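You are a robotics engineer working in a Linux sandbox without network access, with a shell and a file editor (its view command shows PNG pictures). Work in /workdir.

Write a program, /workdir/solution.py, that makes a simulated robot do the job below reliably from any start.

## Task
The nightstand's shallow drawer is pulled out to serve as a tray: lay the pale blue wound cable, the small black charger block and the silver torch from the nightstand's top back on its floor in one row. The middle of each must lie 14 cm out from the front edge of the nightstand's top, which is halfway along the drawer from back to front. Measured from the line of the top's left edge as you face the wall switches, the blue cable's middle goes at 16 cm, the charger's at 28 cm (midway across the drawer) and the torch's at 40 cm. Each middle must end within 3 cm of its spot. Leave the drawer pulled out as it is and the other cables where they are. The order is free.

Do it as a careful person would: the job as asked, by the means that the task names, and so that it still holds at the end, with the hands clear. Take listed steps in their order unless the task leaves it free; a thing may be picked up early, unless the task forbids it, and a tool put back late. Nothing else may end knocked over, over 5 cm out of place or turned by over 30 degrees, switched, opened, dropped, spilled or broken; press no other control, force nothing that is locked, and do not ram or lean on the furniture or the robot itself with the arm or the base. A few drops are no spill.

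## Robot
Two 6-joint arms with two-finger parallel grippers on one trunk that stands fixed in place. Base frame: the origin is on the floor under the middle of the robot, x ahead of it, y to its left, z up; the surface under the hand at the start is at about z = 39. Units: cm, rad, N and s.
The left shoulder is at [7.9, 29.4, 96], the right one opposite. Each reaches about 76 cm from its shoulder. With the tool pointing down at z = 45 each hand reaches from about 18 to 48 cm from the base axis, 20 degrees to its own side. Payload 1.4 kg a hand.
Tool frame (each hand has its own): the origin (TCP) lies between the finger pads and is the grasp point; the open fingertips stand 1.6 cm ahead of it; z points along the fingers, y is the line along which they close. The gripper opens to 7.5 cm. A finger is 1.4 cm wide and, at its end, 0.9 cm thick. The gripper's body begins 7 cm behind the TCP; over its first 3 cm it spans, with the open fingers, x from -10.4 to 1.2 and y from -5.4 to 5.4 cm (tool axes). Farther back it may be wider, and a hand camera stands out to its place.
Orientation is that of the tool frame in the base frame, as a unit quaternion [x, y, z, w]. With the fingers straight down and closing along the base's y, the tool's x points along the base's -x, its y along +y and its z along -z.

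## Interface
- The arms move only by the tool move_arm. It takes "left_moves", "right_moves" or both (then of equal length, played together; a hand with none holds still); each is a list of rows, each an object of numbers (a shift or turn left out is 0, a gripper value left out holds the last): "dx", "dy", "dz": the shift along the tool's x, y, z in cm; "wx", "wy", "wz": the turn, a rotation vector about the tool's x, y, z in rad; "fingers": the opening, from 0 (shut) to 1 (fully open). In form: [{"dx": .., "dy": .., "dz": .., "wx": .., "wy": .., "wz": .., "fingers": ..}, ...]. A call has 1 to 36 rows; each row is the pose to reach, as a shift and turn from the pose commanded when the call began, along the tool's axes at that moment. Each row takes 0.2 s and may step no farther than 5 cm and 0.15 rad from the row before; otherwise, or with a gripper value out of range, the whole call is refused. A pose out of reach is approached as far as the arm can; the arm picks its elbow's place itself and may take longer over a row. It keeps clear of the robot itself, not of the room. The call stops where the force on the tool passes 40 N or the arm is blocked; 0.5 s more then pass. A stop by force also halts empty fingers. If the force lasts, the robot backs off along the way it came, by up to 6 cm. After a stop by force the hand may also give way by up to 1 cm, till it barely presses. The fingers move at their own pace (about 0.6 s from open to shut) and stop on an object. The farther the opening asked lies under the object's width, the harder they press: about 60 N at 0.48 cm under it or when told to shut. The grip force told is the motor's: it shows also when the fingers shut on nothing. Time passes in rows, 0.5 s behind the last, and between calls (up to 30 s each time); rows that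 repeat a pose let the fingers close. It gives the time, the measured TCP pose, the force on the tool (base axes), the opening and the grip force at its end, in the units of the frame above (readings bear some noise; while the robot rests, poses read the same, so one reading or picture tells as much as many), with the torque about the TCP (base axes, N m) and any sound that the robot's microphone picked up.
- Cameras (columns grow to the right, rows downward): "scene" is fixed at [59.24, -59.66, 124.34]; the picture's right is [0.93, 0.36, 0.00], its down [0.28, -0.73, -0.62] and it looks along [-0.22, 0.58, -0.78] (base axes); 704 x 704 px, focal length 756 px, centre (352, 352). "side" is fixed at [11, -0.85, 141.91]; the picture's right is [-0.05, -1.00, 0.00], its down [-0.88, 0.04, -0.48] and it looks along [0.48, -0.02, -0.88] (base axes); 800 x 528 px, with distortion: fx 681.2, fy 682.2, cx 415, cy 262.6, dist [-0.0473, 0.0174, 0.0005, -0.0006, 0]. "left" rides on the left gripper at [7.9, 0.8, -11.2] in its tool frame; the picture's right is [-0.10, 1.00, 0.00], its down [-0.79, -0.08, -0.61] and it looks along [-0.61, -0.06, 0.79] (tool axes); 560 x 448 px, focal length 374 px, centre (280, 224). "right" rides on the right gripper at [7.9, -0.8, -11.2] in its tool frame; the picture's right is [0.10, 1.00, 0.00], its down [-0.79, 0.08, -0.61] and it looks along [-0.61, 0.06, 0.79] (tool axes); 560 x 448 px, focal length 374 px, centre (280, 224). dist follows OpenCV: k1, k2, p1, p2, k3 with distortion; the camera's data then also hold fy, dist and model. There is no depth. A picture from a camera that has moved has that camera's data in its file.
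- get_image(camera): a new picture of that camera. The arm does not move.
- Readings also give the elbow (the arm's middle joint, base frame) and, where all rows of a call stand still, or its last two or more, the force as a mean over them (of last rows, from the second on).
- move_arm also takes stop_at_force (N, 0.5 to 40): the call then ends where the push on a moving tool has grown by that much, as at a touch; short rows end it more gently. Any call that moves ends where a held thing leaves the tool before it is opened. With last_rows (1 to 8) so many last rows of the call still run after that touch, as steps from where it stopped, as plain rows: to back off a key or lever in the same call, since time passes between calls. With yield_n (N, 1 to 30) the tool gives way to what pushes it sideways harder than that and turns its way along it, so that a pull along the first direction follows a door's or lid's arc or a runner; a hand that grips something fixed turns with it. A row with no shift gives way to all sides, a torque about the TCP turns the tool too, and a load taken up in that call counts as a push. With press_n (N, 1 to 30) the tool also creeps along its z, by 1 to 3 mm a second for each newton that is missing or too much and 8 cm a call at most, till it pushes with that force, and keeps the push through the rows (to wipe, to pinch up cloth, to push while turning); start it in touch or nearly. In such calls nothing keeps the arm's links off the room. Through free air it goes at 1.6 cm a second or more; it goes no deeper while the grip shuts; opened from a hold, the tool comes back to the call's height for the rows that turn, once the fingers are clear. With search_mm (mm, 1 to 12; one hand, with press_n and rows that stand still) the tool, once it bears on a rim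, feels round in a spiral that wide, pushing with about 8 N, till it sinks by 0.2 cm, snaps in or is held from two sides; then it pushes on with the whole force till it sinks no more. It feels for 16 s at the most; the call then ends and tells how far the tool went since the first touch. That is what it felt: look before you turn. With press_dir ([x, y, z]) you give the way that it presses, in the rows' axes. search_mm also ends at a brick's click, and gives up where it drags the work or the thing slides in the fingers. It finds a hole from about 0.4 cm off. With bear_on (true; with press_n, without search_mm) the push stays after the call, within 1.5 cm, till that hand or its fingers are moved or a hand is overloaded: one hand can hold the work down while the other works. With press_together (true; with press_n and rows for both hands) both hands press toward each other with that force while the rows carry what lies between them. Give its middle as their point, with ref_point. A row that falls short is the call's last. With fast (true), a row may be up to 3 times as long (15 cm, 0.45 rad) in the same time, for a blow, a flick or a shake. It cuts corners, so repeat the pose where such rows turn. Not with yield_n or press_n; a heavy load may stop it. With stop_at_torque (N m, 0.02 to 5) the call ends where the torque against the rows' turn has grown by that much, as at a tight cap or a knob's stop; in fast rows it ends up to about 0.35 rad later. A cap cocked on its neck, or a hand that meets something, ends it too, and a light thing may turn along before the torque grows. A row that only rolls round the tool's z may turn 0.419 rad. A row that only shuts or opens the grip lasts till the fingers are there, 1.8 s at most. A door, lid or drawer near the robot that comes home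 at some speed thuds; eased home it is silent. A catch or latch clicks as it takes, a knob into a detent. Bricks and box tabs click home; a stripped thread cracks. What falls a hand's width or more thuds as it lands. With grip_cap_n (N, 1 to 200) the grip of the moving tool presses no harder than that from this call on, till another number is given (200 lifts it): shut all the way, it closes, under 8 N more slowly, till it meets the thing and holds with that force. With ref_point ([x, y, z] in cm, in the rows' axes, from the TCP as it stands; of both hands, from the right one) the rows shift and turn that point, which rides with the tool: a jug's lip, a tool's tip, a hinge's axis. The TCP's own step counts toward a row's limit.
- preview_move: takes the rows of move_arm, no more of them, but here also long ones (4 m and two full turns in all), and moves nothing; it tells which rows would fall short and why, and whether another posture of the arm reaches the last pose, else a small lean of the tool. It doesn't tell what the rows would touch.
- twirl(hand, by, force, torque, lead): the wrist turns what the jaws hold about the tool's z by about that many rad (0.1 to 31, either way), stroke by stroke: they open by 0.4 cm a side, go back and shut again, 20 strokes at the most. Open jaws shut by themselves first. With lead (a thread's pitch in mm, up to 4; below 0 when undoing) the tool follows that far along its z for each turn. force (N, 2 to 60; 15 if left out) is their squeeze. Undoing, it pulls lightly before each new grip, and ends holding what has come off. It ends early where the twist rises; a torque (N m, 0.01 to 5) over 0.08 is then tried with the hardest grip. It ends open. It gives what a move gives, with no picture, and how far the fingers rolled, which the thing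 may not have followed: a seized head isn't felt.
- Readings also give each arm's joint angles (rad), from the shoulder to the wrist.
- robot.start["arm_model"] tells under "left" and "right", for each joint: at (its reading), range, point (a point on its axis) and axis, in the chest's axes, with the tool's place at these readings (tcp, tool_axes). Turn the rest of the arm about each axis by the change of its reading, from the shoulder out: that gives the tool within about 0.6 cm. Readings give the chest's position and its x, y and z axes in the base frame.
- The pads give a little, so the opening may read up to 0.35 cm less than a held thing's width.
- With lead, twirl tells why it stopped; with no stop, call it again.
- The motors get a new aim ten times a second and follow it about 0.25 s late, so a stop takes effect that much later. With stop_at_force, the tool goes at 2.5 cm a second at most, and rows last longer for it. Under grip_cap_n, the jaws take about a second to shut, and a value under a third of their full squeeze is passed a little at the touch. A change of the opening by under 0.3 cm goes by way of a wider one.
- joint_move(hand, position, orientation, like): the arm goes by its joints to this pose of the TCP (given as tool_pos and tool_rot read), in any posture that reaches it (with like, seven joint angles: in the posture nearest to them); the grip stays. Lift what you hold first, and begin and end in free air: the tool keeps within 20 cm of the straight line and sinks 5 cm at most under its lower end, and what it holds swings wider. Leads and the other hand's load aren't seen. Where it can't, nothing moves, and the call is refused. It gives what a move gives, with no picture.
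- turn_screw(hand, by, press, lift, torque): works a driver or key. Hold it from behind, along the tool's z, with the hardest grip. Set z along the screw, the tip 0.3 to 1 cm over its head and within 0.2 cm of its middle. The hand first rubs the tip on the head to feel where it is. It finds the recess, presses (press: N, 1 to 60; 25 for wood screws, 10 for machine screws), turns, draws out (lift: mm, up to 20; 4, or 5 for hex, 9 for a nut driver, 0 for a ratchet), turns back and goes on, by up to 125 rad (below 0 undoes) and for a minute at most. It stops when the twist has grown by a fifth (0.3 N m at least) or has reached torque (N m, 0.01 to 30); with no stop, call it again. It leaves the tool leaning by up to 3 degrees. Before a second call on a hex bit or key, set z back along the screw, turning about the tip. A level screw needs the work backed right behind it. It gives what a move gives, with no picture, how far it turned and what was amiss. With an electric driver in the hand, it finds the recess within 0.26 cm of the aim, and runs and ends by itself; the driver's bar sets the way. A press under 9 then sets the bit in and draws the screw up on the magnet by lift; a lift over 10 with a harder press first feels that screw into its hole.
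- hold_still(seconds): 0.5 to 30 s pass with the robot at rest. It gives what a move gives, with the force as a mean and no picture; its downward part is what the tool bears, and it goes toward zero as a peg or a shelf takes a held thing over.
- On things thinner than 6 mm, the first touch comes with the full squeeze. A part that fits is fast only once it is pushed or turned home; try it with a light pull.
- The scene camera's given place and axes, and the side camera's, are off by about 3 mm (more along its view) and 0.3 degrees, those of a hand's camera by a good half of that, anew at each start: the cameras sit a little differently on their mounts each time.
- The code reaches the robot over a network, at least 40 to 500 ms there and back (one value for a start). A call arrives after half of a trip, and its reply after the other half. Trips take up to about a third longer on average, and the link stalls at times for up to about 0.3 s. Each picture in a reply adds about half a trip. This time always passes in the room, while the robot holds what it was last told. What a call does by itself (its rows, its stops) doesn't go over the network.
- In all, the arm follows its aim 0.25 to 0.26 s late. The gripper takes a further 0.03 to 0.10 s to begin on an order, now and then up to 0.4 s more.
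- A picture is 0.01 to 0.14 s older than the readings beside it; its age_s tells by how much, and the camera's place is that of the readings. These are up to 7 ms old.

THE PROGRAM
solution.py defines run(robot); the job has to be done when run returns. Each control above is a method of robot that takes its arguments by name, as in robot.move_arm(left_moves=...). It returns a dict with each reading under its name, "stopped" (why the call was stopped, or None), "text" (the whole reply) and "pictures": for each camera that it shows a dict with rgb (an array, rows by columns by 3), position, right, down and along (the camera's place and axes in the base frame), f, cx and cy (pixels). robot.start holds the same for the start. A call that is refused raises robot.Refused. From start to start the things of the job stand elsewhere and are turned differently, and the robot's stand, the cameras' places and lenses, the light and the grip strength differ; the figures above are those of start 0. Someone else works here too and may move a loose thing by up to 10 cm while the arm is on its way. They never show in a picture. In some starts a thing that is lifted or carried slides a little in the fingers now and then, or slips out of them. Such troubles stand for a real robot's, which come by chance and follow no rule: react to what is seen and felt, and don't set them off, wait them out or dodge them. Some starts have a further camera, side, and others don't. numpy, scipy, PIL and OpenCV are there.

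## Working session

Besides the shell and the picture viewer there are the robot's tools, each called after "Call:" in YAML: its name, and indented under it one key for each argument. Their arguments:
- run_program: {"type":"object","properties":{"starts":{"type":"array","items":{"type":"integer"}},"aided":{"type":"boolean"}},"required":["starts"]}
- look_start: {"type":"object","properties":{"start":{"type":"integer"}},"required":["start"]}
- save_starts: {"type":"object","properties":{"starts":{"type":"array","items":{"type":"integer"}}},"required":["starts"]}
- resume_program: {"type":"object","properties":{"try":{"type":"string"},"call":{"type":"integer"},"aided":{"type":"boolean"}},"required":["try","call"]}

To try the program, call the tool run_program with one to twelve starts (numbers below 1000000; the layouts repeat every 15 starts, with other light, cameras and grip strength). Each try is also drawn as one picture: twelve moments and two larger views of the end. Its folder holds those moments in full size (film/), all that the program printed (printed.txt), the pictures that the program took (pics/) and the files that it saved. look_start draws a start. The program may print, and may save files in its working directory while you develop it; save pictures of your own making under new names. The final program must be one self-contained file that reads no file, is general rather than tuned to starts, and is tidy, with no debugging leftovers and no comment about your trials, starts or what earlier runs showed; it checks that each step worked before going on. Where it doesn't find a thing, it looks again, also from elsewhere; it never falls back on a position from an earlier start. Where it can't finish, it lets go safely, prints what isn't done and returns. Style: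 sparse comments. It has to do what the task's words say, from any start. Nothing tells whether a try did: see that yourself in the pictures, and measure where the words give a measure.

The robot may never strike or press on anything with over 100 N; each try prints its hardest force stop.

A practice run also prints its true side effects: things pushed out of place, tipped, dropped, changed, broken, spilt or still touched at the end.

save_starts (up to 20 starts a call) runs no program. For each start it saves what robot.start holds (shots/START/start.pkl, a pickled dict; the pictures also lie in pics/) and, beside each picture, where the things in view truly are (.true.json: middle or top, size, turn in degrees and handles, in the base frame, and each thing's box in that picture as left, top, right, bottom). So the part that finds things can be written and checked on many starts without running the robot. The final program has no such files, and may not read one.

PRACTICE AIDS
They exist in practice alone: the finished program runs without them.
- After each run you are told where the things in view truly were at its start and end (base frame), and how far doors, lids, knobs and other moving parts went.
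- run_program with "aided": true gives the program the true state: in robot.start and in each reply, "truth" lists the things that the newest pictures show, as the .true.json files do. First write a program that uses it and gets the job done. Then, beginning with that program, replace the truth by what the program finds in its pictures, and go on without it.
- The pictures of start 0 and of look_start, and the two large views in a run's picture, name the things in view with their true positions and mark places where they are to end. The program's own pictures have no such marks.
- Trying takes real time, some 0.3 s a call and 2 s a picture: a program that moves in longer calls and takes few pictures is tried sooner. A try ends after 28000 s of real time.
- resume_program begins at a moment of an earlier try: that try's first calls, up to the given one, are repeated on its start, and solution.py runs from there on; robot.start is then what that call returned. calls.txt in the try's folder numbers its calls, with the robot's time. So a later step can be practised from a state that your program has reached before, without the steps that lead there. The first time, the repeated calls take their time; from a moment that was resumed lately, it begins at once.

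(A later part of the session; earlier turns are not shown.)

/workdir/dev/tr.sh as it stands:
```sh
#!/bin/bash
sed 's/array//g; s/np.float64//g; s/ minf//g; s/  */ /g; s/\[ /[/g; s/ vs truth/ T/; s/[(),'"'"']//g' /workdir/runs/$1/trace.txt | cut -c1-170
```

```bash
cd /workdir; dev/tr.sh 011_start29 | sed 's/torch \[/t[/; s/cable \[/c[/; s/charg \[/g[/'
```

```text
#2 survey t[67.6 -22.9]0 e0.3/0 c[60.6 15.6]-87 e0.2/-4 g[61.8 7.1]-4 e0.1/-4
 plan torch r [65.1 -22.9 53.9 0.  40.  0. ] 6.6 [44.8 -9.6 40.9 40. ] 12
 #3 sight [1.2 0.2] 3 0.3 T [1.1 -0.1] 3
 #4 sight [-0. 0.] 0 0.4 T [1. -0.] 3
 touch 0.12 [0.3 0. 0.3 -0.2 1.5 0.1]
 gap 2.89 [0.6 -0.1 0.6 -0.1 1.1 -0.1]
 touch 0.11 [1.8 0.9 0.2 0.2 1.5 -0.8]
 gap 6.56 [-0.5 -0.4 -0.6 -0.3 -0.6 0.2]
#6 survey t[48. -8.4]38 m6.4 e0.1/2 c[60.5 15.6]-87 e0.2/-4 g[61.7 7.1]-4 e0.1/-4
 plan torch r [46.  -9.9 41.  37.6 20.  0. ] 6.6 [42.7 -11.5 41.  37.6] 15
 #7 sight [1.1 0.4] 3 -0.1 T [1.2 0.3] 5
 #8 sight [0.2 0.2] 0 -0.3 T [1.4 0.5] 4
 touch 3.42 [0.9 -0.1 3.3 -0.7 0.7 -3.4]
 >> The fingers met something above the torch.
#10 survey t[48. -8.3]37 m6.4 e0.1/1 c[60.5 15.6]-87 e0.2/-4 g[61.7 7.1]-4 e0.1/-4
 plan torch r [46.  -9.8 41.  37.  20.  0. ] 5.8 [42.7 -11.5 41.  37. ] 15
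 #11 sight [1.3 0.3] 4 -0.3 T [1.4 0.3] 5
 #12 sight [0.3 0.2] -1 -0.4 T [1.7 0.5] 4
 touch 3.48 [0. 0.1 3.1 -0.3 0.4 -1.2]
 >> The fingers met something above the torch.
#18 surveyT t[47.9 -8.4]37 m6.3 e0.0/1 c[60.6 15.4]-87 e0.5/-4 g[61.8 6.8]-1 e0.2/-1
 plan torch r [45.9 -9.9 41.  37.1 20.  0. ] 6.6 [42.7 -11.5 41.  37.1] 15
 plan cable l [61.  16.4 54.2 -51.1 32.  4. ] 7.5 [41.8 11.5 41.2 48.9] 13
 plan charger l [61.  6.9 53.9 -0.7 44.  0. ] 5.2 [42.3 0.6 40.9 -50.7] 7
 #19 sight [1.2 0.4] 4 -0.2 T [1.2 0.3] 5
 #20 sight [0.1 0.1] 0 -0.3 T [1.3 0.5] 5
 touch 3.49 [0.8 -0. 3.4 -0.7 1. -2.8]
 >> The fingers met something above the torch.
#26 surveyT t[47.9 -8.4]37 m6.3 e0.0/1 c[60.6 15.4]-86 e0.4/-3 g[61.7 6.9]-1 e0.1/-1
 plan torch r [45.9 -9.9 41.  36.6 20.  0. ] 6.6 [42.7 -11.5 41.  36.6] 14
 plan cable l [60.9 16.5 54.2 -49.6 32.  4. ] 7.5 [41.9 11.5 41.2 50.4] 13
 plan charger l [60.9 6.9 53.9 -11.1 40.  0. ] 6.5 [42.3 0.6 40.9 -51.1] 7
 #27 sight [1.2 0.3] 4 -0.2 T [1.1 0.3] 5
 #28 sight [0.2 0.2] 0 -0.3 T [1.4 0.5] 5
 touch 3.37 [0.9 -0.1 3.3 -0.6 1.2 -2.9]
 >> The fingers met something above the torch.
#34 surveyT t[48. -8.4]38 m6.4 e0.1/2 c[60.6 15.4]-85 e0.4/-2 g[61.8 6.9]-1 e0.1/-1
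 plan torch r [46.  -9.9 41.  37.5 24.  0. ] 6.6 [41.6 -9.8 41.  -62.5] 15
 plan cable l [60.9 16.5 54.  -48.9 32.  0. ] 7.5 [41.9 11.5 41.  51.1] 12
 plan charger l [61.  6.9 53.9 -0.9 44.  0. ] 6.0 [42.3 0.6 40.9 -50.9] 7
 #35 sight [1.1 0.3] 3 -0.1 T [1.1 0.3] 5
 #36 sight [0.3 0.2] -1 -0.2 T [1.4 0.5] 4
 touch -0.07 [0.5 0.2 0. -0.1 1.3 -0.6]
 gap 2.94 [0.9 0.2 0.5 0. 1.3 -0.6]
 touch 0.06 [0.2 -0.2 0.1 -0.2 0. 0.4]
 gap 6.63 [-0.7 -0.5 0. 0.2 0.1 -0.7]
#38 survey t[42.6 -11. ]-67 m1.0 e0.3/0 c[60.5 15.6]-86 e0.2/-3 g[61.8 7.1]-3 e0.2/-3
 plan cable l [60.9 16.7 54.2 -50.3 32.  4. ] 7.5 [41.9 11.5 41.2 49.7] 13
 plan charger l [61.  7.2 53.9 -3.1 40.  0. ] 5.2 [42.4 0.7 40.9 -63.1] 8
 #39 sight [0.6 -1.8] 10 1.0 T [0.7 -1.7] 7
 #40 sight [-0.1 0.1] 0 0.9 T [0.5 -1.6] 7
 touch 0.88 [0.2 -0.1 1. 0.2 1.3 -0.2]
 gap 3.53 [0.6 -0.2 0.6 0.3 1.3 -0.4]
 touch 1.43 [0.3 -0.4 1.5 -0.8 1.9 1.3]
 gap 5.18 [-0.7 0.5 -0.7 0.6 -1. -0.8]
#42 survey t[42.5 -11. ]-67 m1.0 e0.3/0 c[60.5 15.6]-87 e0.2/-4 g[42.1 0.2]-66 m0.7 e0.2/-1
 plan cable l [60.9 16.7 54.2 -51.  32.  4. ] 7.5 [41.8 11.5 41.2 49. ] 13
 #43 sight [1.4 -0.1] 3 0.0 T [1.5 -0.1] -1
 #44 sight [-0.3 -0.1] 0 0.2 T [1.2 -0.2] -1
 touch 1.03 [-0.4 0.1 0.6 0.2 0.3 -0.2]
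 gap 2.55 [0.3 -0. 0.3 -0.2 0.5 0.5]
 >> The left arm was stopped: stopped in row 20 left hand: the held thing left the tool; the commanded pose is now the measured one
 gap 7.51 [-0.5 0.3 -0.7 -0.7 -0.5 1.1]
#46 survey t[42.6 -11. ]-67 m1.0 e0.3/0 c[50.5 -7.3]88 m20.8 e0.2/-0 g[42.1 0.3]-65 m0.7 e0.2/-0
 plan cable r [50.1 -7.1 41.5 78.5 32.  -8. ] 7.0 [36.4 8.1 41.5 98.5] 39
 #47 sight [1.1 -0.4] 1 -0.0 T [0.9 -0.3] 1
 #48 sight [-0.2 0. ] -1 0.0 T [0.7 -0.3] 0
 touch -0.01 [-1.2 -0.7 -0.3 0. -0.3 1.4]
 gap 1.63 [0.8 0.5 1.8 1.5 1.4 -2. ]
 >> The fingers missed the cable.
 >> The right arm was stopped: stopped in row 2 right hand: the held thing left the tool; the commanded pose is now the measured one
 gap 6.92 [-0.5 -0.2 -0.6 -0.4 -0.5 0.7]
#50 survey t[42.6 -11. ]-66 m1.0 e0.3/1 c[54.1 -5.8]112 m21.0 e0.2/1 g[42.2 0.2]-65 m0.6 e0.2/0
 plan cable None
#56 surveyT t[42.4 -10.9]-65 m1.1 e0.2/2 c[54.1 -5.7]108 m21.0 e0.1/-3 g[42.1 0.3]-66 m0.7 e0.2/-1
 plan cable None
#62 surveyT t[42.3 -10.9]-66 m1.2 e0.2/1 c[54. -5.8]109 m21.0 e0.2/-2 g[42.1 0.2]-65 m0.7 e0.2/0
 plan cable None
#68 surveyT t[42.5 -10.8]-66 m1.2 e0.1/1 c[54.1 -5.8]108 m21.1 e0.1/-3 g[42.2 0.1]-66 m0.6 e0.2/-1
 plan cable None
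#74 surveyT t[42.3 -10.7]-66 m1.3 e0.2/1 c[54.1 -5.8]108 m21.1 e0.1/-3 g[42.2 0.2]-66 m0.7 e0.1/-1
 >> torch 1.3 cable 21.1 charger 0.7
```

```bash
cd /workdir; for s in 0 1 4; do dev/tr.sh 011_start$s | grep -B5 -A4 "force on the tool" | cut -c1-130; echo; done
```

```text
 plan cable l [33.9 8.2 40.9 -131.7 0.  0. ] 7.4 [32.7 6.9 40.9 -81.7] 2
 plan charger l [50.7 2.  54.  2.2 24.  0. ] 6.8 [32.5 -4.4 41.  -47.8] 2
 #14 sight [1.  0.6] -3 -0.1 T [1.  0.6] -4
 #15 sight [0.1 -0. ] 1 0.0 T [1.1 0.5] -3
 touch 0.2 [0.1 0. 0.2 0.3 -0.9 -0.1]
 >> The left arm was stopped: stopped in row 4 left hand: the force on the tool passed its limit at 40 N the readings are from aft
 gap 3.45 [0. 0. 0. 0. 0. 0.]
 touch 1.39 [0.1 -0.1 1.4 -0.1 -0.5 -0.1]
 gap 7.39 [-0.8 0.9 -0.8 0.1 -0.7 -0.6]
#17 survey torch [33.5 -17.1]33 m0.6 e0.2/1 cable [35.9 8.8]63 m3.3 e0.2/-3 charg [51.6 2. ]1 e0.1/1

 gap 7.44 [-0.6 0.5 -0.5 -0. -0.5 0.9]
#14 survey torch [32.2 -11.4]23 m0.8 e1.1/0 cable [33. 12.7]15 m0.6 e1.0/-1 charg [50.9 7.1]-1 e0.8/-1
 plan charger l [50.1 7.2 54.  -1.4 12.  0. ] 6.8 [32.1 0.5 41.  -31.4] 1
 #15 sight [1.8 -2.1] 1 0.1 T [1. -2.] 0
 #16 sight [-0.2 -0.2] 2 0.2 T [0.8 -2.1] 1
 >> The left arm was stopped: stopped in row 2 left hand: the force on the tool passed its limit at 40 N the readings are from aft
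 touch None [1. -0.6 0.2 0.7 1.8 -1.9]
 >> The fingers met something above the charger.
#18 survey torch [32.2 -11.4]24 m0.8 e1.1/1 cable [32.9 12.8]17 m0.7 e1.1/1 charg [50.8 7.2]-3 e0.9/-3
 plan charger l [50.  7.3 54.  -3.  12.  0. ] 6.8 [32.2 0.5 41.  -33. ] 1

#30 survey torch [37.3 -11.4]14 m0.7 e0.1/1 cable [38.8 13.7]105 m1.8 e0.1/-4 charg [37.4 0.2]-60 m0.5 e0.3/-2
 plan cable l [38.4 13.5 40.9 -75.2 0.  0. ] 7.4 [37.6 11.9 40.9 -75.2] 1
 #31 sight [0.3 -0. ] 7 0.1 T [0.3 -0.1] 3
 #32 sight [0.5 -0.3] -2 -0.5 T [0.8 -0.3] 1
 touch -0.2 [0.1 -0. -0.2 0.4 -0.2 0.7]
 >> The left arm was stopped: stopped in row 3 left hand: the force on the tool passed its limit at 40 N the readings are from aft
 gap 4.01 [0. 0. 0. 0. 0. 0.]
 touch 0.96 [0.5 -0.3 1. 0.1 1.3 1.5]
 gap 7.43 [-0.6 0.5 -0.5 0.1 -1. -0.4]
#34 survey torch [37.1 -11.4]13 m0.9 e0.3/0 cable [36.9 16.3]88 m4.4 e0.3/-5 charg [37.5 0.1]-62 m0.4 e0.2/-4
```

```bash
cd /workdir; for s in 2 5; do dev/tr.sh 011_start$s | grep -B5 -A3 "left the tool" | cut -c1-150; echo; done; for s in 0 1 4 5; do echo $s; dev/tr.sh 011_start$s | grep -E "survey t|surveyT" | sed 's/ e[0-9.]*\/[-0-9]*//g; s/torch \[/t[/; s/cable \[/c[/; s/charg \[/g[/; s/survey//'| cut -c1-100; done
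```

```text
 plan torch r [63.3 -19.6 54.  0.5 36.  0. ] 6.6 [35.4 -4.7 41.  40.5] 11
 #3 sight [1.2 0.6] 1 -0.3 T [1.5 0.4] 1
 #4 sight [0.  -0.1] 0 -0.3 T [1.5 0.3] 1
 touch -0.13 [0.1 0.1 -0.1 0. 0.7 0.2]
 gap 2.9 [0.5 -0.4 0.6 -0.4 0.6 -0.4]
 >> The right arm was stopped: stopped in row 1 right hand: the held thing left the tool; the commanded pose is now the measured one
 gap 6.57 [-0.5 -0.1 -1. 0.2 -0.6 -0.2]
#6 survey torch [62.7 -20.3]-3 e0.3/-0 cable [53.2 21.3]-136 e0.5/-1 charg [52.2 12. ]-1 e0.5/-1
 plan torch r [60.2 -20.1 54.  -3.  28.  0. ] 6.6 [35.3 -4.6 41.  37. ] 9

 plan charger l [50.6 12.2 54.  -4.3 24.  0. ] 5.2 [32.1 5.6 41.  -44.3] 5
 #31 sight [0.8 1.7] -5 0.6 T [0.9 1.4] -8
 #32 sight [-0.1 0.2] -1 0.0 T [0.8 1.7] -9
 touch 0.1 [0.3 0. 0.3 -0.1 0. 0.6]
 gap 1.98 [0.6 -0.3 1.2 0.3 0.6 0.3]
 >> The left arm was stopped: stopped in row 5 left hand: the held thing left the tool; the commanded pose is now the measured one
 gap 7.45 [-1.3 0.2 -1.5 0.6 -0.6 -1.8]
#34 survey torch [32.5 -6.8]33 m0.2 e0.5/4 cable [52.2 19.9]-71 e0.3/-3 charg [51.5 12.2]-5 e0.3/-5
 plan cable l [52.5 20.1 53.9 -71.4 8.  0. ] 7.4 [32.9 17.3 40.9 -61.4] 1

0
#2  t[63.5 -24.6]1 c[53.2 9.6]-88 g[51.6 2.2]1
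#5  t[55.7 -23.6]1 c[53.3 9.5]-87 g[51.6 2.2]-0
#9  t[33.1 -17.1]32 m0.2 c[53.3 9.4]-87 g[51.6 2.1]1
#13  t[33.6 -17.1]34 m0.6 c[34.3 8. ]48 m1.5 g[51.5 2.1]2
#17  t[33.5 -17.1]33 m0.6 c[35.9 8.8]63 m3.3 g[51.6 2. ]1
#21  t[33.5 -17.2]33 m0.6 c[32.8 7.5]107 m0.6 g[51.6 2. ]1
#25  t[33.5 -17.1]33 m0.5 c[32.8 7.5]106 m0.6 g[32.6 -3.5]-49 m1.6
#29  t[33.5 -17.1]34 m0.5 c[32.6 7.6]104 m0.7 g[34. -5.7]-51 m1.2
1
#2  t[63.2 -23. ]1 c[49.9 16.4]12 g[51.6 7.2]-2
#6  t[34.7 -7.7]42 m4.6 c[49.1 16.5]14 g[50.9 7.2]-3
#10  t[32.2 -11.3]24 m0.9 c[49.1 16.6]12 g[50.9 7.2]-2
#14  t[32.2 -11.4]23 m0.8 c[33. 12.7]15 m0.6 g[50.9 7.1]-1
#18  t[32.2 -11.4]24 m0.8 c[32.9 12.8]17 m0.7 g[50.8 7.2]-3
#22  t[32.2 -11.3]24 m0.9 c[33. 12.8]16 m0.7 g[33. 0.7]-33 m0.6
4
#2  t[65.2 -18.5]1 c[58. 19.7]99 g[56.8 7.1]-0
#6  t[65. -18.4]1 c[58. 19.8]100 g[56.9 7.1]-1
#10  t[43.5 -8.2]38 m6.8 c[57.9 19.6]99 g[56.8 7.1]-1
#14  t[39.4 -14.7]35 m3.2 c[57.8 19.9]101 g[56.6 7.1]-2
#18  t[37.3 -11.5]14 m0.7 c[58. 19.7]99 g[56.8 7.1]-1
#22  t[37.1 -11.4]13 m0.9 c[57.9 19.8]99 g[37. 1.9]126 m2.1
#26  t[37.1 -11.4]13 m0.9 c[57.9 19.8]99 g[37.5 0. ]-61 m0.4
#30  t[37.3 -11.4]14 m0.7 c[38.8 13.7]105 m1.8 g[37.4 0.2]-60 m0.5
#34  t[37.1 -11.4]13 m0.9 c[36.9 16.3]88 m4.4 g[37.5 0.1]-62 m0.4
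#38  t[37.1 -11.4]14 m0.9 c[38. 12.9]110 m0.8 g[36.7 1.4]115 m1.8
#41  t[37.1 -11.4]14 m0.9 c[38. 12.9]110 m0.8 g[36.7 1.4]114 m1.7
#48 T t[37.3 -11.3]13 m0.8 c[38.1 12.8]110 m0.7 g[37.5 0. ]-60 m0.4
5
#2  t[64.9 -19.4]2 c[53.5 20.3]-80 g[51.5 12.1]-5
#6  t[34.2 0.3]50 m7.4 c[53.5 20.4]-81 g[51.5 12.2]-5
#9  torch None c[53.5 20.4]-81 g[51.5 12.2]-4
#15 T t[41.9 4.1]42 m14.5 c[53.5 20.3]-79 g[51.5 12. ]2
#22 T t[41.9 4.1]42 m14.4 c[53.6 20.3]-79 g[51.6 12. ]2
#26  t[32.4 3.1]44 m10.1 c[53.5 20.3]-80 g[51.5 12.1]-5
#30  t[32.4 -6.8]33 m0.2 c[53.5 20.4]-80 g[51.4 12.2]-4
#34  t[32.5 -6.8]33 m0.2 c[52.2 19.9]-71 g[51.5 12.2]-5
#38  t[32.5 -6.8]32 m0.2 c[32.9 16.8]-47 m0.3 g[51.5 12.1]-5
#42  t[32.4 -6.8]33 m0.2 c[32.9 16.8]-46 m0.3 g[32.1 6.2]4 m1.3
```

View /workdir/runs/011_start29/film.png

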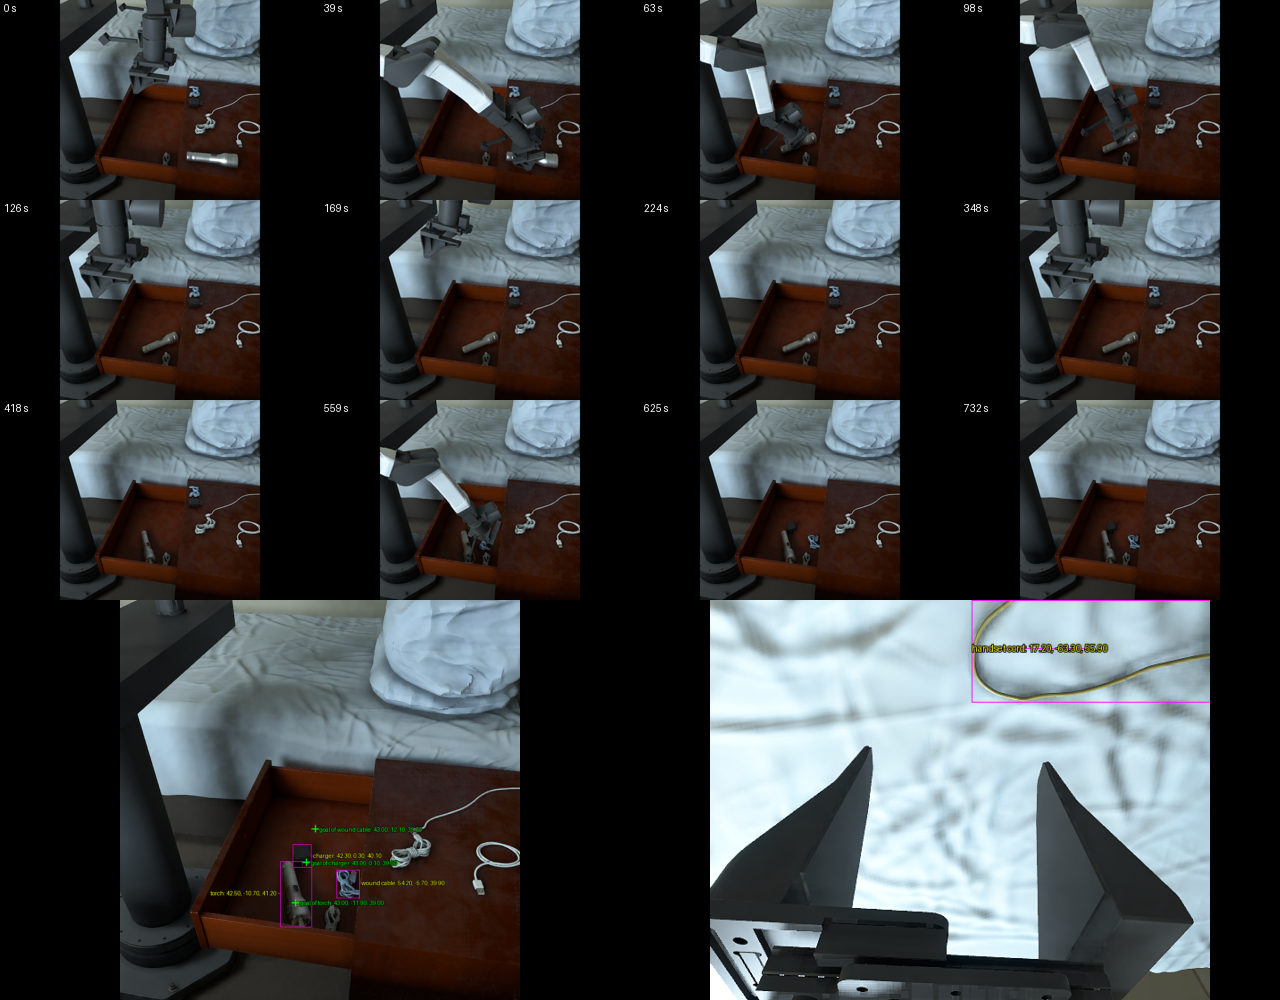

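```bash
cd /workdir/dev; cat mk.sh; wc -l p*.py dev_tail.py; cat p1_head.py
```

```text
#!/bin/bash
# mk.sh [dev|noside]
cd /workdir/dev
cat p1_head.py p2_see.py p3_arm.py p4_job.py > ../solution.py
if [ -n "$1" ]; then cat dev_tail.py >> ../solution.py; echo "NO_SIDE = $([ $1 = noside ] && echo True || echo False)" >> ../solution.py; fi
python -m py_compile ../solution.py
  334 p1_head.py
  251 p2_see.py
  132 p3_arm.py
  126 p4_job.py
   53 dev_tail.py
  896 total
"""Lays the blue cable, the charger and the torch in a row in the nightstand's open drawer."""
import itertools
from dataclasses import dataclass

import cv2
import numpy as np
from scipy import ndimage, optimize
from scipy.spatial.transform import Rotation

# Lengths are in cm, angles in degrees.
# Nightstand frame: origin under the middle of the top's front edge, x to the wall, y to the left.
TOP_Z, FLOOR_Z = 52.0, 39.0
TOP = (0.0, 43.0, -28.0, 28.0)
FLOOR = (-28.2, 0.0, -23.55, 23.55)
PANEL = (-30.0, -28.2, -25.3, 25.3)
LEFT_SIDE = (-28.2, 0.0, 23.55, 25.0)
RIGHT_SIDE = (-28.2, 0.0, -25.0, -23.55)
PANEL_Z, SIDE_Z = 49.6, 48.2
SOLIDS = [(TOP, TOP_Z), (FLOOR, FLOOR_Z), (PANEL, PANEL_Z), (LEFT_SIDE, SIDE_Z), (RIGHT_SIDE, SIDE_Z),
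          ((43.0, 99.0, -99.0, 99.0), 199.0),   # wall
          ((-99.0, 43.0, 31.0, 99.0), 59.0),    # left bed
          ((-99.0, 43.0, -99.0, -38.0), 58.0),  # right bed
          ((0.0, 43.0, 35.0, 99.0), 82.0), ((0.0, 43.0, -99.0, -42.0), 105.0)]  # pillows
CLUTTER_HEIGHT = 2.8

ROW_OUT = 14.0
FROM_LEFT = {"torch": 40.0, "cable": 16.0, "charger": 28.0}
TOLERANCE = 3.0
GOOD_ENOUGH = 1.3
ROUNDS = 20
THINNEST_GRIP, THICKEST_GRIP = 1.9, 6.5

HANDS = ("left", "right")
ARM_AXIS = {"left": np.array([6.0, 30.0]), "right": np.array([6.0, -30.0])}
SHOULDER_OUT, SHOULDER_Z = 2.0, 96.0
UPPER_ARM, FOREARM, WRIST_LINK = 26.4, 25.23, 7.4
WRIST_IN_TOOL = np.array([-4.4, 0.0, -16.63])
FULL_GAP = 7.5
FINGERS_DOWN = Rotation.from_quat([0, 1, 0, 0])
MAX_TILT = 52
CARRY_Z, TRAVEL_Z, STATION_Z = 60.0, 63.0, 86.0
HOVER, CLOSE = 6.0, 2.6
TOUCH_LAG = 1.1  # the joints' friction alone holds the hand less far above its aim


def wrap(angle):
    return (angle + 180.0) % 360.0 - 180.0


def turned(xy, angle):
    c, s = np.cos(np.radians(angle)), np.sin(np.radians(angle))
    xy = np.asarray(xy, float)
    return np.stack([c * xy[..., 0] - s * xy[..., 1], s * xy[..., 0] + c * xy[..., 1]], -1)


@dataclass
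class Frame:
    """A level frame: where the nightstand stands, or where a thing's middle lies on the surface z."""
    xy: np.ndarray
    yaw: float
    z: float = 0.0

    def to_base(self, points):
        points = np.array(points, float)
        points[..., :2] = turned(points[..., :2], self.yaw) + self.xy
        points[..., 2:] += self.z
        return points

    def from_base(self, points):
        points = np.array(points, float)
        points[..., :2] = turned(points[..., :2] - self.xy, -self.yaw)
        points[..., 2:] -= self.z
        return points


def block(x0, x1, y0, y1, z0, z1):
    return np.array(list(itertools.product((x0, x1), (y0, y1), (z0, z1))), float)


def drum(*sections):
    """A round body along x, from (x, radius) sections that each rest on the surface."""
    a = np.radians(np.arange(0, 360, 30))
    return np.vstack([np.c_[np.full(len(a), x), r * np.cos(a), r + r * np.sin(a)] for x, r in sections])


def lump(x, y, rx, ry, z0, z1):
    a = np.radians(np.arange(0, 360, 36))
    rings = ((0.7, z0), (1.0, (z0 + z1) / 2), (0.7, z1))
    return np.vstack([np.c_[x + k * rx * np.cos(a), y + k * ry * np.sin(a), np.full(len(a), z)] for k, z in rings])


def chamfered(x0, x1, y0, y1, z0, z1, cut):
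    return np.vstack([block(x0 + a, x1 - a, y0 + b, y1 - b, z0 + c, z1 - c) for a, b, c in cut * (1 - np.eye(3))])


# Convex parts of each thing, about its middle, with x along its length.
SHAPES = {
    "torch": [drum((-8.35, 1.6), (2.3, 1.75)), drum((2.3, 1.75), (4.3, 2.15), (8.35, 2.2))],
    "cable": [lump(-1.9, 0.9, 1.7, 1.75, 0.0, 2.1), lump(2.1, 1.0, 1.75, 1.65, 0.0, 2.1),
              lump(0.0, 0.9, 1.2, 1.2, 0.0, 2.2), block(-3.6, -2.4, -2.15, 0.15, 1.2, 1.9),
              np.vstack([block(0.1, 0.6, -1.35, -0.25, 0.1, 0.8), block(2.9, 3.4, -2.35, -1.15, 0.1, 0.7)])],
    "charger": [chamfered(-2.9, 1.3, -1.8, 1.8, 0.0, 2.3, 0.25)],
}
# Ways to hold each thing: the point gripped, the hand's turn from the thing's x, the width there, a cost.
GRIPS = {
    "torch": [((x, 0.0), turn, 3.4 + abs(turn) / 25, cost + (turn / 7) ** 2) for turn in (-15, 0, 15)
              for x, cost in ((-1.5, 1), (-2.5, 0), (-3.5, 1.2), (-4.5, 3), (-6, 4), (-7, 6), (-7.6, 12),
                              (-8.2, 20), (-8.8, 30))],
    "cable": [((-0.1 - turn / 38, 0.4), turn, 4.2 + abs(turn) / 24, (turn / 18) ** 2) for turn in range(-45, 46, 9)]
    + [((x, 0.2), 0, 5.0, 12.0) for x in (-1.8, 1.8)],
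    "charger": [((-0.8, 0.0), turn, 3.6 + abs(turn) / 22, (turn / 10) ** 2) for turn in range(-30, 31, 10)]
    + [((-2.2, 0.0), 0, 3.6, 9.0), ((0.0, 0.0), 90, 5.8, 10.0)],
}
LEANS = {"torch": range(-21, 22, 7), "cable": range(-8, 9, 4), "charger": range(-8, 9, 4)}
LONGEST_LEVER = 5.0  # gripped farther from its middle, a thing is drawn nearer instead of lifted


# A tool pose is (x, y, z, heading, tilt, lean): fingers down, then leaned about the heading,
# tilted toward it, and closing across it.
def rotation(pose):
    angles = np.asarray(pose, float)[..., 3:] * (1, -1, 1)
    return Rotation.from_euler("ZYX", angles, degrees=True) * FINGERS_DOWN


def raised(pose, height):
    return pose + np.array([0, 0, height, 0, 0, 0])


def reach_margin(hand, poses):
    """How far inside the arm's limits the poses lie, in cm or a like measure of angle."""
    axes = rotation(poses).as_matrix()
    wrist = poses[:, :3] + axes @ WRIST_IN_TOOL
    out = wrist[:, :2] - ARM_AXIS[hand]
    radius = np.linalg.norm(out, axis=1)
    out = np.c_[out / radius[:, None], np.zeros(len(poses))]
    across = np.cross([0, 0, 1], out)
    pitch = np.arctan2(axes[:, 2, 2], (axes[:, :, 2] * out).sum(1))
    link = out * np.cos(pitch)[:, None] + np.outer(np.sin(pitch), [0, 0, 1])
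    roll = np.arccos(np.clip((np.cross(across, link) * axes[:, :, 0]).sum(1), -1, 1))
    r = radius - SHOULDER_OUT - WRIST_LINK * np.cos(pitch)
    z = wrist[:, 2] - SHOULDER_Z - WRIST_LINK * np.sin(pitch)
    span, slope = np.hypot(r, z), np.arctan2(z, r)
    upper = slope + np.arccos(np.clip((UPPER_ARM**2 + span**2 - FOREARM**2) / (2 * UPPER_ARM * span), -1, 1))
    fore = slope - np.arccos(np.clip((FOREARM**2 + span**2 - UPPER_ARM**2) / (2 * FOREARM * span), -1, 1))
    bend = fore - pitch
    return np.min([51.3 - span, 15 * (upper + 0.488), 10 * (2.05 - roll),
                   10 * (1.77 - bend), 10 * (bend + 1.29)], axis=0)


def reachable(hand, pose):
    """The pose, tilted or drawn in as little as brings it within reach."""
    inward = ARM_AXIS[hand] - pose[:2]
    inward /= np.linalg.norm(inward)
    changes = sorted(itertools.product(np.arange(0, 5, 0.25), range(-8, 9, 2)), key=lambda c: 8 * c[0] + abs(c[1]))
    poses = pose + np.array([(*inward * draw, 0, 0, tilt, 0) for draw, tilt in changes])
    return poses[np.argmax((reach_margin(hand, poses) > 0) & (poses[:, 4] <= MAX_TILT))]


def twist(hand, poses):
    out = poses[..., :2] - ARM_AXIS[hand]
    return wrap(poses[..., 3] - np.degrees(np.arctan2(out[..., 1], out[..., 0])))


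def tip_depth(poses, gap):
    """How far the lowest corner of the fingertips lies under the TCP."""
    up = np.abs(rotation(poses).as_matrix()[..., 2, :])
    return 0.7 * up[..., 0] + (gap / 2 + 0.9) * up[..., 1] + 1.6 * up[..., 2]


def hand_balls(gap):
    """Balls (x, y, z, radius) in the tool frame that cover the fingers, the body and the camera."""
    finger = [(0.3, 0.45, 0.8, 0.5), (-0.6, 0.45, 0.6, 0.5), (0.2, 0.5, -1.0, 0.6), (-2.3, 0.5, -1.0, 0.6),
              (0.2, 0.7, -3.5, 0.8), (-4.6, 0.7, -3.2, 0.8), (-7.2, 0.8, -4.8, 0.8), (-9.7, 0.8, -5.6, 0.8)]
    balls = [(x, side * (gap / 2 + y), z, r) for x, y, z, r in finger for side in (1, -1)]
    balls += [(x, y, z, 1.0) for x in (0.3, -4.6, -9.5) for y in (-4.5, 0, 4.5) for z in (-7.8, -10)]
    balls += [(8.3, -0.8, -12, 1.7), (8.3, 0.8, -12, 1.7), (4.5, 0, -12.2, 1.2), (-4.4, 0, -16.6, 4.0)]
    return np.array(balls)


CELL = 0.25
MAP_X, MAP_Y = np.arange(-32, 45, CELL), np.arange(-30, 30, CELL)
MAP = np.stack(np.meshgrid(MAP_X, MAP_Y, indexing="ij"), -1)
ON_TOP = MAP[..., 0] > 0


def within(xy, rectangle, margin=0.0):
    x0, x1, y0, y1 = rectangle
    x, y = xy[..., 0], xy[..., 1]
    return (x > x0 + margin) & (x < x1 - margin) & (y > y0 + margin) & (y < y1 - margin)


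def cells(xy):
    return (np.clip(np.rint((xy[..., 0] - MAP_X[0]) / CELL).astype(int), 0, len(MAP_X) - 1),
            np.clip(np.rint((xy[..., 1] - MAP_Y[0]) / CELL).astype(int), 0, len(MAP_Y) - 1))


def footprint(stand, name, place):
    mask = np.zeros((len(MAP_X), len(MAP_Y)), np.uint8)
    for part in SHAPES[name]:
        i, j = cells(stand.from_base(place.to_base(part)))
        cv2.fillConvexPoly(mask, cv2.convexHull(np.c_[j, i].astype(np.int32)), 1)
    return mask > 0


def spot(stand, name):
    return stand.to_base([-ROW_OUT, TOP[3] - FROM_LEFT[name]])


class Room:
    """Distances to the furniture and to the loose things that lie on it."""

    def __init__(self, stand, clutter):
        self.stand = stand
        self.to_clutter = ndimage.distance_transform_edt(~clutter) * CELL

    def distance(self, points):
        p = self.stand.from_base(points)
        x, y, z = p[..., 0], p[..., 1], p[..., 2]
        above = z - np.where(x > 0, TOP_Z, FLOOR_Z) - CLUTTER_HEIGHT
        nearest = np.hypot(self.to_clutter[cells(p)], np.maximum(above, 0))
        for (x0, x1, y0, y1), height in SOLIDS:
            gaps = np.stack([np.maximum(x0 - x, x - x1), np.maximum(y0 - y, y - y1), z - height])
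            nearest = np.minimum(nearest, np.linalg.norm(np.maximum(gaps, 0), axis=0) + np.minimum(gaps.max(0), 0))
        return nearest

    def crowding(self, poses, gap):
        """How much of the clearance that the hand's pose errors call for is missing."""
        balls = hand_balls(gap)
        centres = np.einsum("nij,kj->nki", rotation(poses).as_matrix(), balls[:, :3]) + poses[:, None, :3]
        centres[..., 2] += balls[:, 2] > 0  # the fingertips are meant to come down to the surface
        wanted = 0.6 + 0.11 * np.hypot(balls[:, 0], balls[:, 2])
        return np.maximum(wanted + balls[:, 3] - self.distance(centres), 0).max(1)

    def squeeze(self, outlines, ground):
        """How far outlines come within a finger's width of other things and the rim of their ground."""
        p = self.stand.from_base(outlines)
        x, y = p[..., 0], p[..., 1]
        free = np.min([self.to_clutter[cells(p)], x - ground[0], ground[1] - x, y - ground[2], ground[3] - y], axis=0)
        return np.maximum(2.0 - free.min(1), 0)


@dataclass
class Grasp:
    hand: str
    pose: np.ndarray
    gap: float
    held: Frame  # how the thing lies once the fingers have squared it
    cost: float


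def grasps(room, name, place):
    """Reachable ways to take the thing, best first."""
    found = []
    slants = np.array(list(itertools.product(range(-16, MAX_TILT + 1, 4), LEANS[name])), float)
    for (point, turn, width, cost), flip, hand in itertools.product(GRIPS[name], (0, 180), HANDS):
        squared = place.yaw + (turn if turn < 90 else 0)
        held = Frame(place.to_base(point) - turned(point, squared), squared, place.z)
        for gap in sorted({min(width + spare, FULL_GAP) for spare in (1.6, 2.4, 3.2)}):
            poses = np.c_[np.tile([*place.to_base(point), 0, wrap(place.yaw + turn + flip)], (len(slants), 1)), slants]
            poses[:, 2] = place.z + 0.25 + tip_depth(poses, gap)
            margin = np.minimum(reach_margin(hand, poses), reach_margin(hand, raised(poses, HOVER)))
            poses, margin = poses[margin > 0], margin[margin > 0]
            if not len(poses):
                continue
            crowding = room.crowding(poses, gap)
            costs = (cost + (poses[:, 4] / 20) ** 2 + 10 * (poses[:, 5] / max(LEANS[name])) ** 2
                     + 2 * np.maximum(1.2 - margin, 0) + (twist(hand, poses) / 90) ** 2
                     + 8 * crowding + 1.2 * (width + 3.2 - gap))
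            found += [Grasp(hand, poses[i], gap, held, costs[i]) for i in np.argsort(costs)[:2] if crowding[i] < 1.3]
    return sorted(found, key=lambda grasp: grasp.cost)


def best_release(room, name, grasp, level, middles, turns, costs):
    """Of these ways to lay the held thing on that level, the one that costs least with its risks."""
    held = grasp.held
    poses = np.tile(raised(grasp.pose, level - held.z), (len(middles), 1))
    poses[:, :2] = middles + turned(grasp.pose[:2] - held.xy, turns)
    poses[:, 3] = wrap(poses[:, 3] + turns)
    margin = np.minimum(*(reach_margin(grasp.hand, raised(poses, h)) for h in (0, CARRY_Z - level - 1)))
    keep = margin > 0.3
    if not keep.any():
        return np.inf, None
    poses, middles, turns, margin = poses[keep], middles[keep], turns[keep], margin[keep]
    hull = cv2.convexHull(np.vstack(SHAPES[name])[:, :2].astype(np.float32))[:, 0]
    outline = np.vstack([hull + share * (np.roll(hull, 1, axis=0) - hull) for share in (0, 0.25, 0.5, 0.75)])
    squeeze = room.squeeze(middles[:, None] + turned(outline[None], (held.yaw + turns)[:, None]),
                           TOP if level == TOP_Z else FLOOR)
    crowding = room.crowding(poses, grasp.gap)
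    costs = (costs[keep] + 12 * crowding + 4 * squeeze + 2 * np.maximum(1.2 - margin, 0)
             + (twist(grasp.hand, poses) / 90) ** 2 + np.abs(turns) / 90)
    costs[(crowding > 1.3) | (squeeze > 1.7)] = np.inf
    return costs.min(), poses[costs.argmin()]


def into_drawer(room, name, grasp):
    """Lays the thing on its spot or else, to be taken up anew, as near as the hand has room."""
    steps = (0, 0.7, -0.7, 2, -2, 4, -4, 6, -6)
    options = np.array(list(itertools.product(steps, steps, range(-180, 180, 10))), float)
    off, turns = np.linalg.norm(options[:, :2], axis=1), options[:, 2]
    askew = np.sin(np.radians(grasp.held.yaw + turns - room.stand.yaw)) ** 2 * (name == "torch")
    detour = (5 if grasp.held.z == TOP_Z else 12) + 0.3 * off + askew
    costs = np.where(off < 1.2, 2 * off + 14 * askew, detour)
    return best_release(room, name, grasp, FLOOR_Z, spot(room.stand, name) + options[:, :2], turns, costs)


def drawn_nearer(room, name, grasp):
    """Draws the thing over the top toward its front edge."""
    options = np.array(list(itertools.product((4, 6, 8), range(-30, 31, 10))), float)
    middles = grasp.held.xy - turned(options[:, :1] * (1, 0), room.stand.yaw + options[:, 1])
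    costs = 20 - options[:, 0] + (options[:, 1] / 20) ** 2
    return best_release(room, name, grasp, TOP_Z, middles, np.zeros(len(options)), costs)


@dataclass
class Move:
    name: str
    grasp: Grasp
    release: np.ndarray
    cost: float


def plan(room, name, place):
    """The best move of the thing toward its spot, or None."""
    best, least = None, np.inf
    for grasp in grasps(room, name, place)[:30]:
        liftable = np.linalg.norm(grasp.pose[:2] - grasp.held.xy) < LONGEST_LEVER
        if grasp.cost < least and (liftable or place.z == TOP_Z):
            cost, release = (into_drawer if liftable else drawn_nearer)(room, name, grasp)
            if grasp.cost + cost < least:
                least = grasp.cost + cost
                best = Move(name, grasp, release, least)
    return best
```

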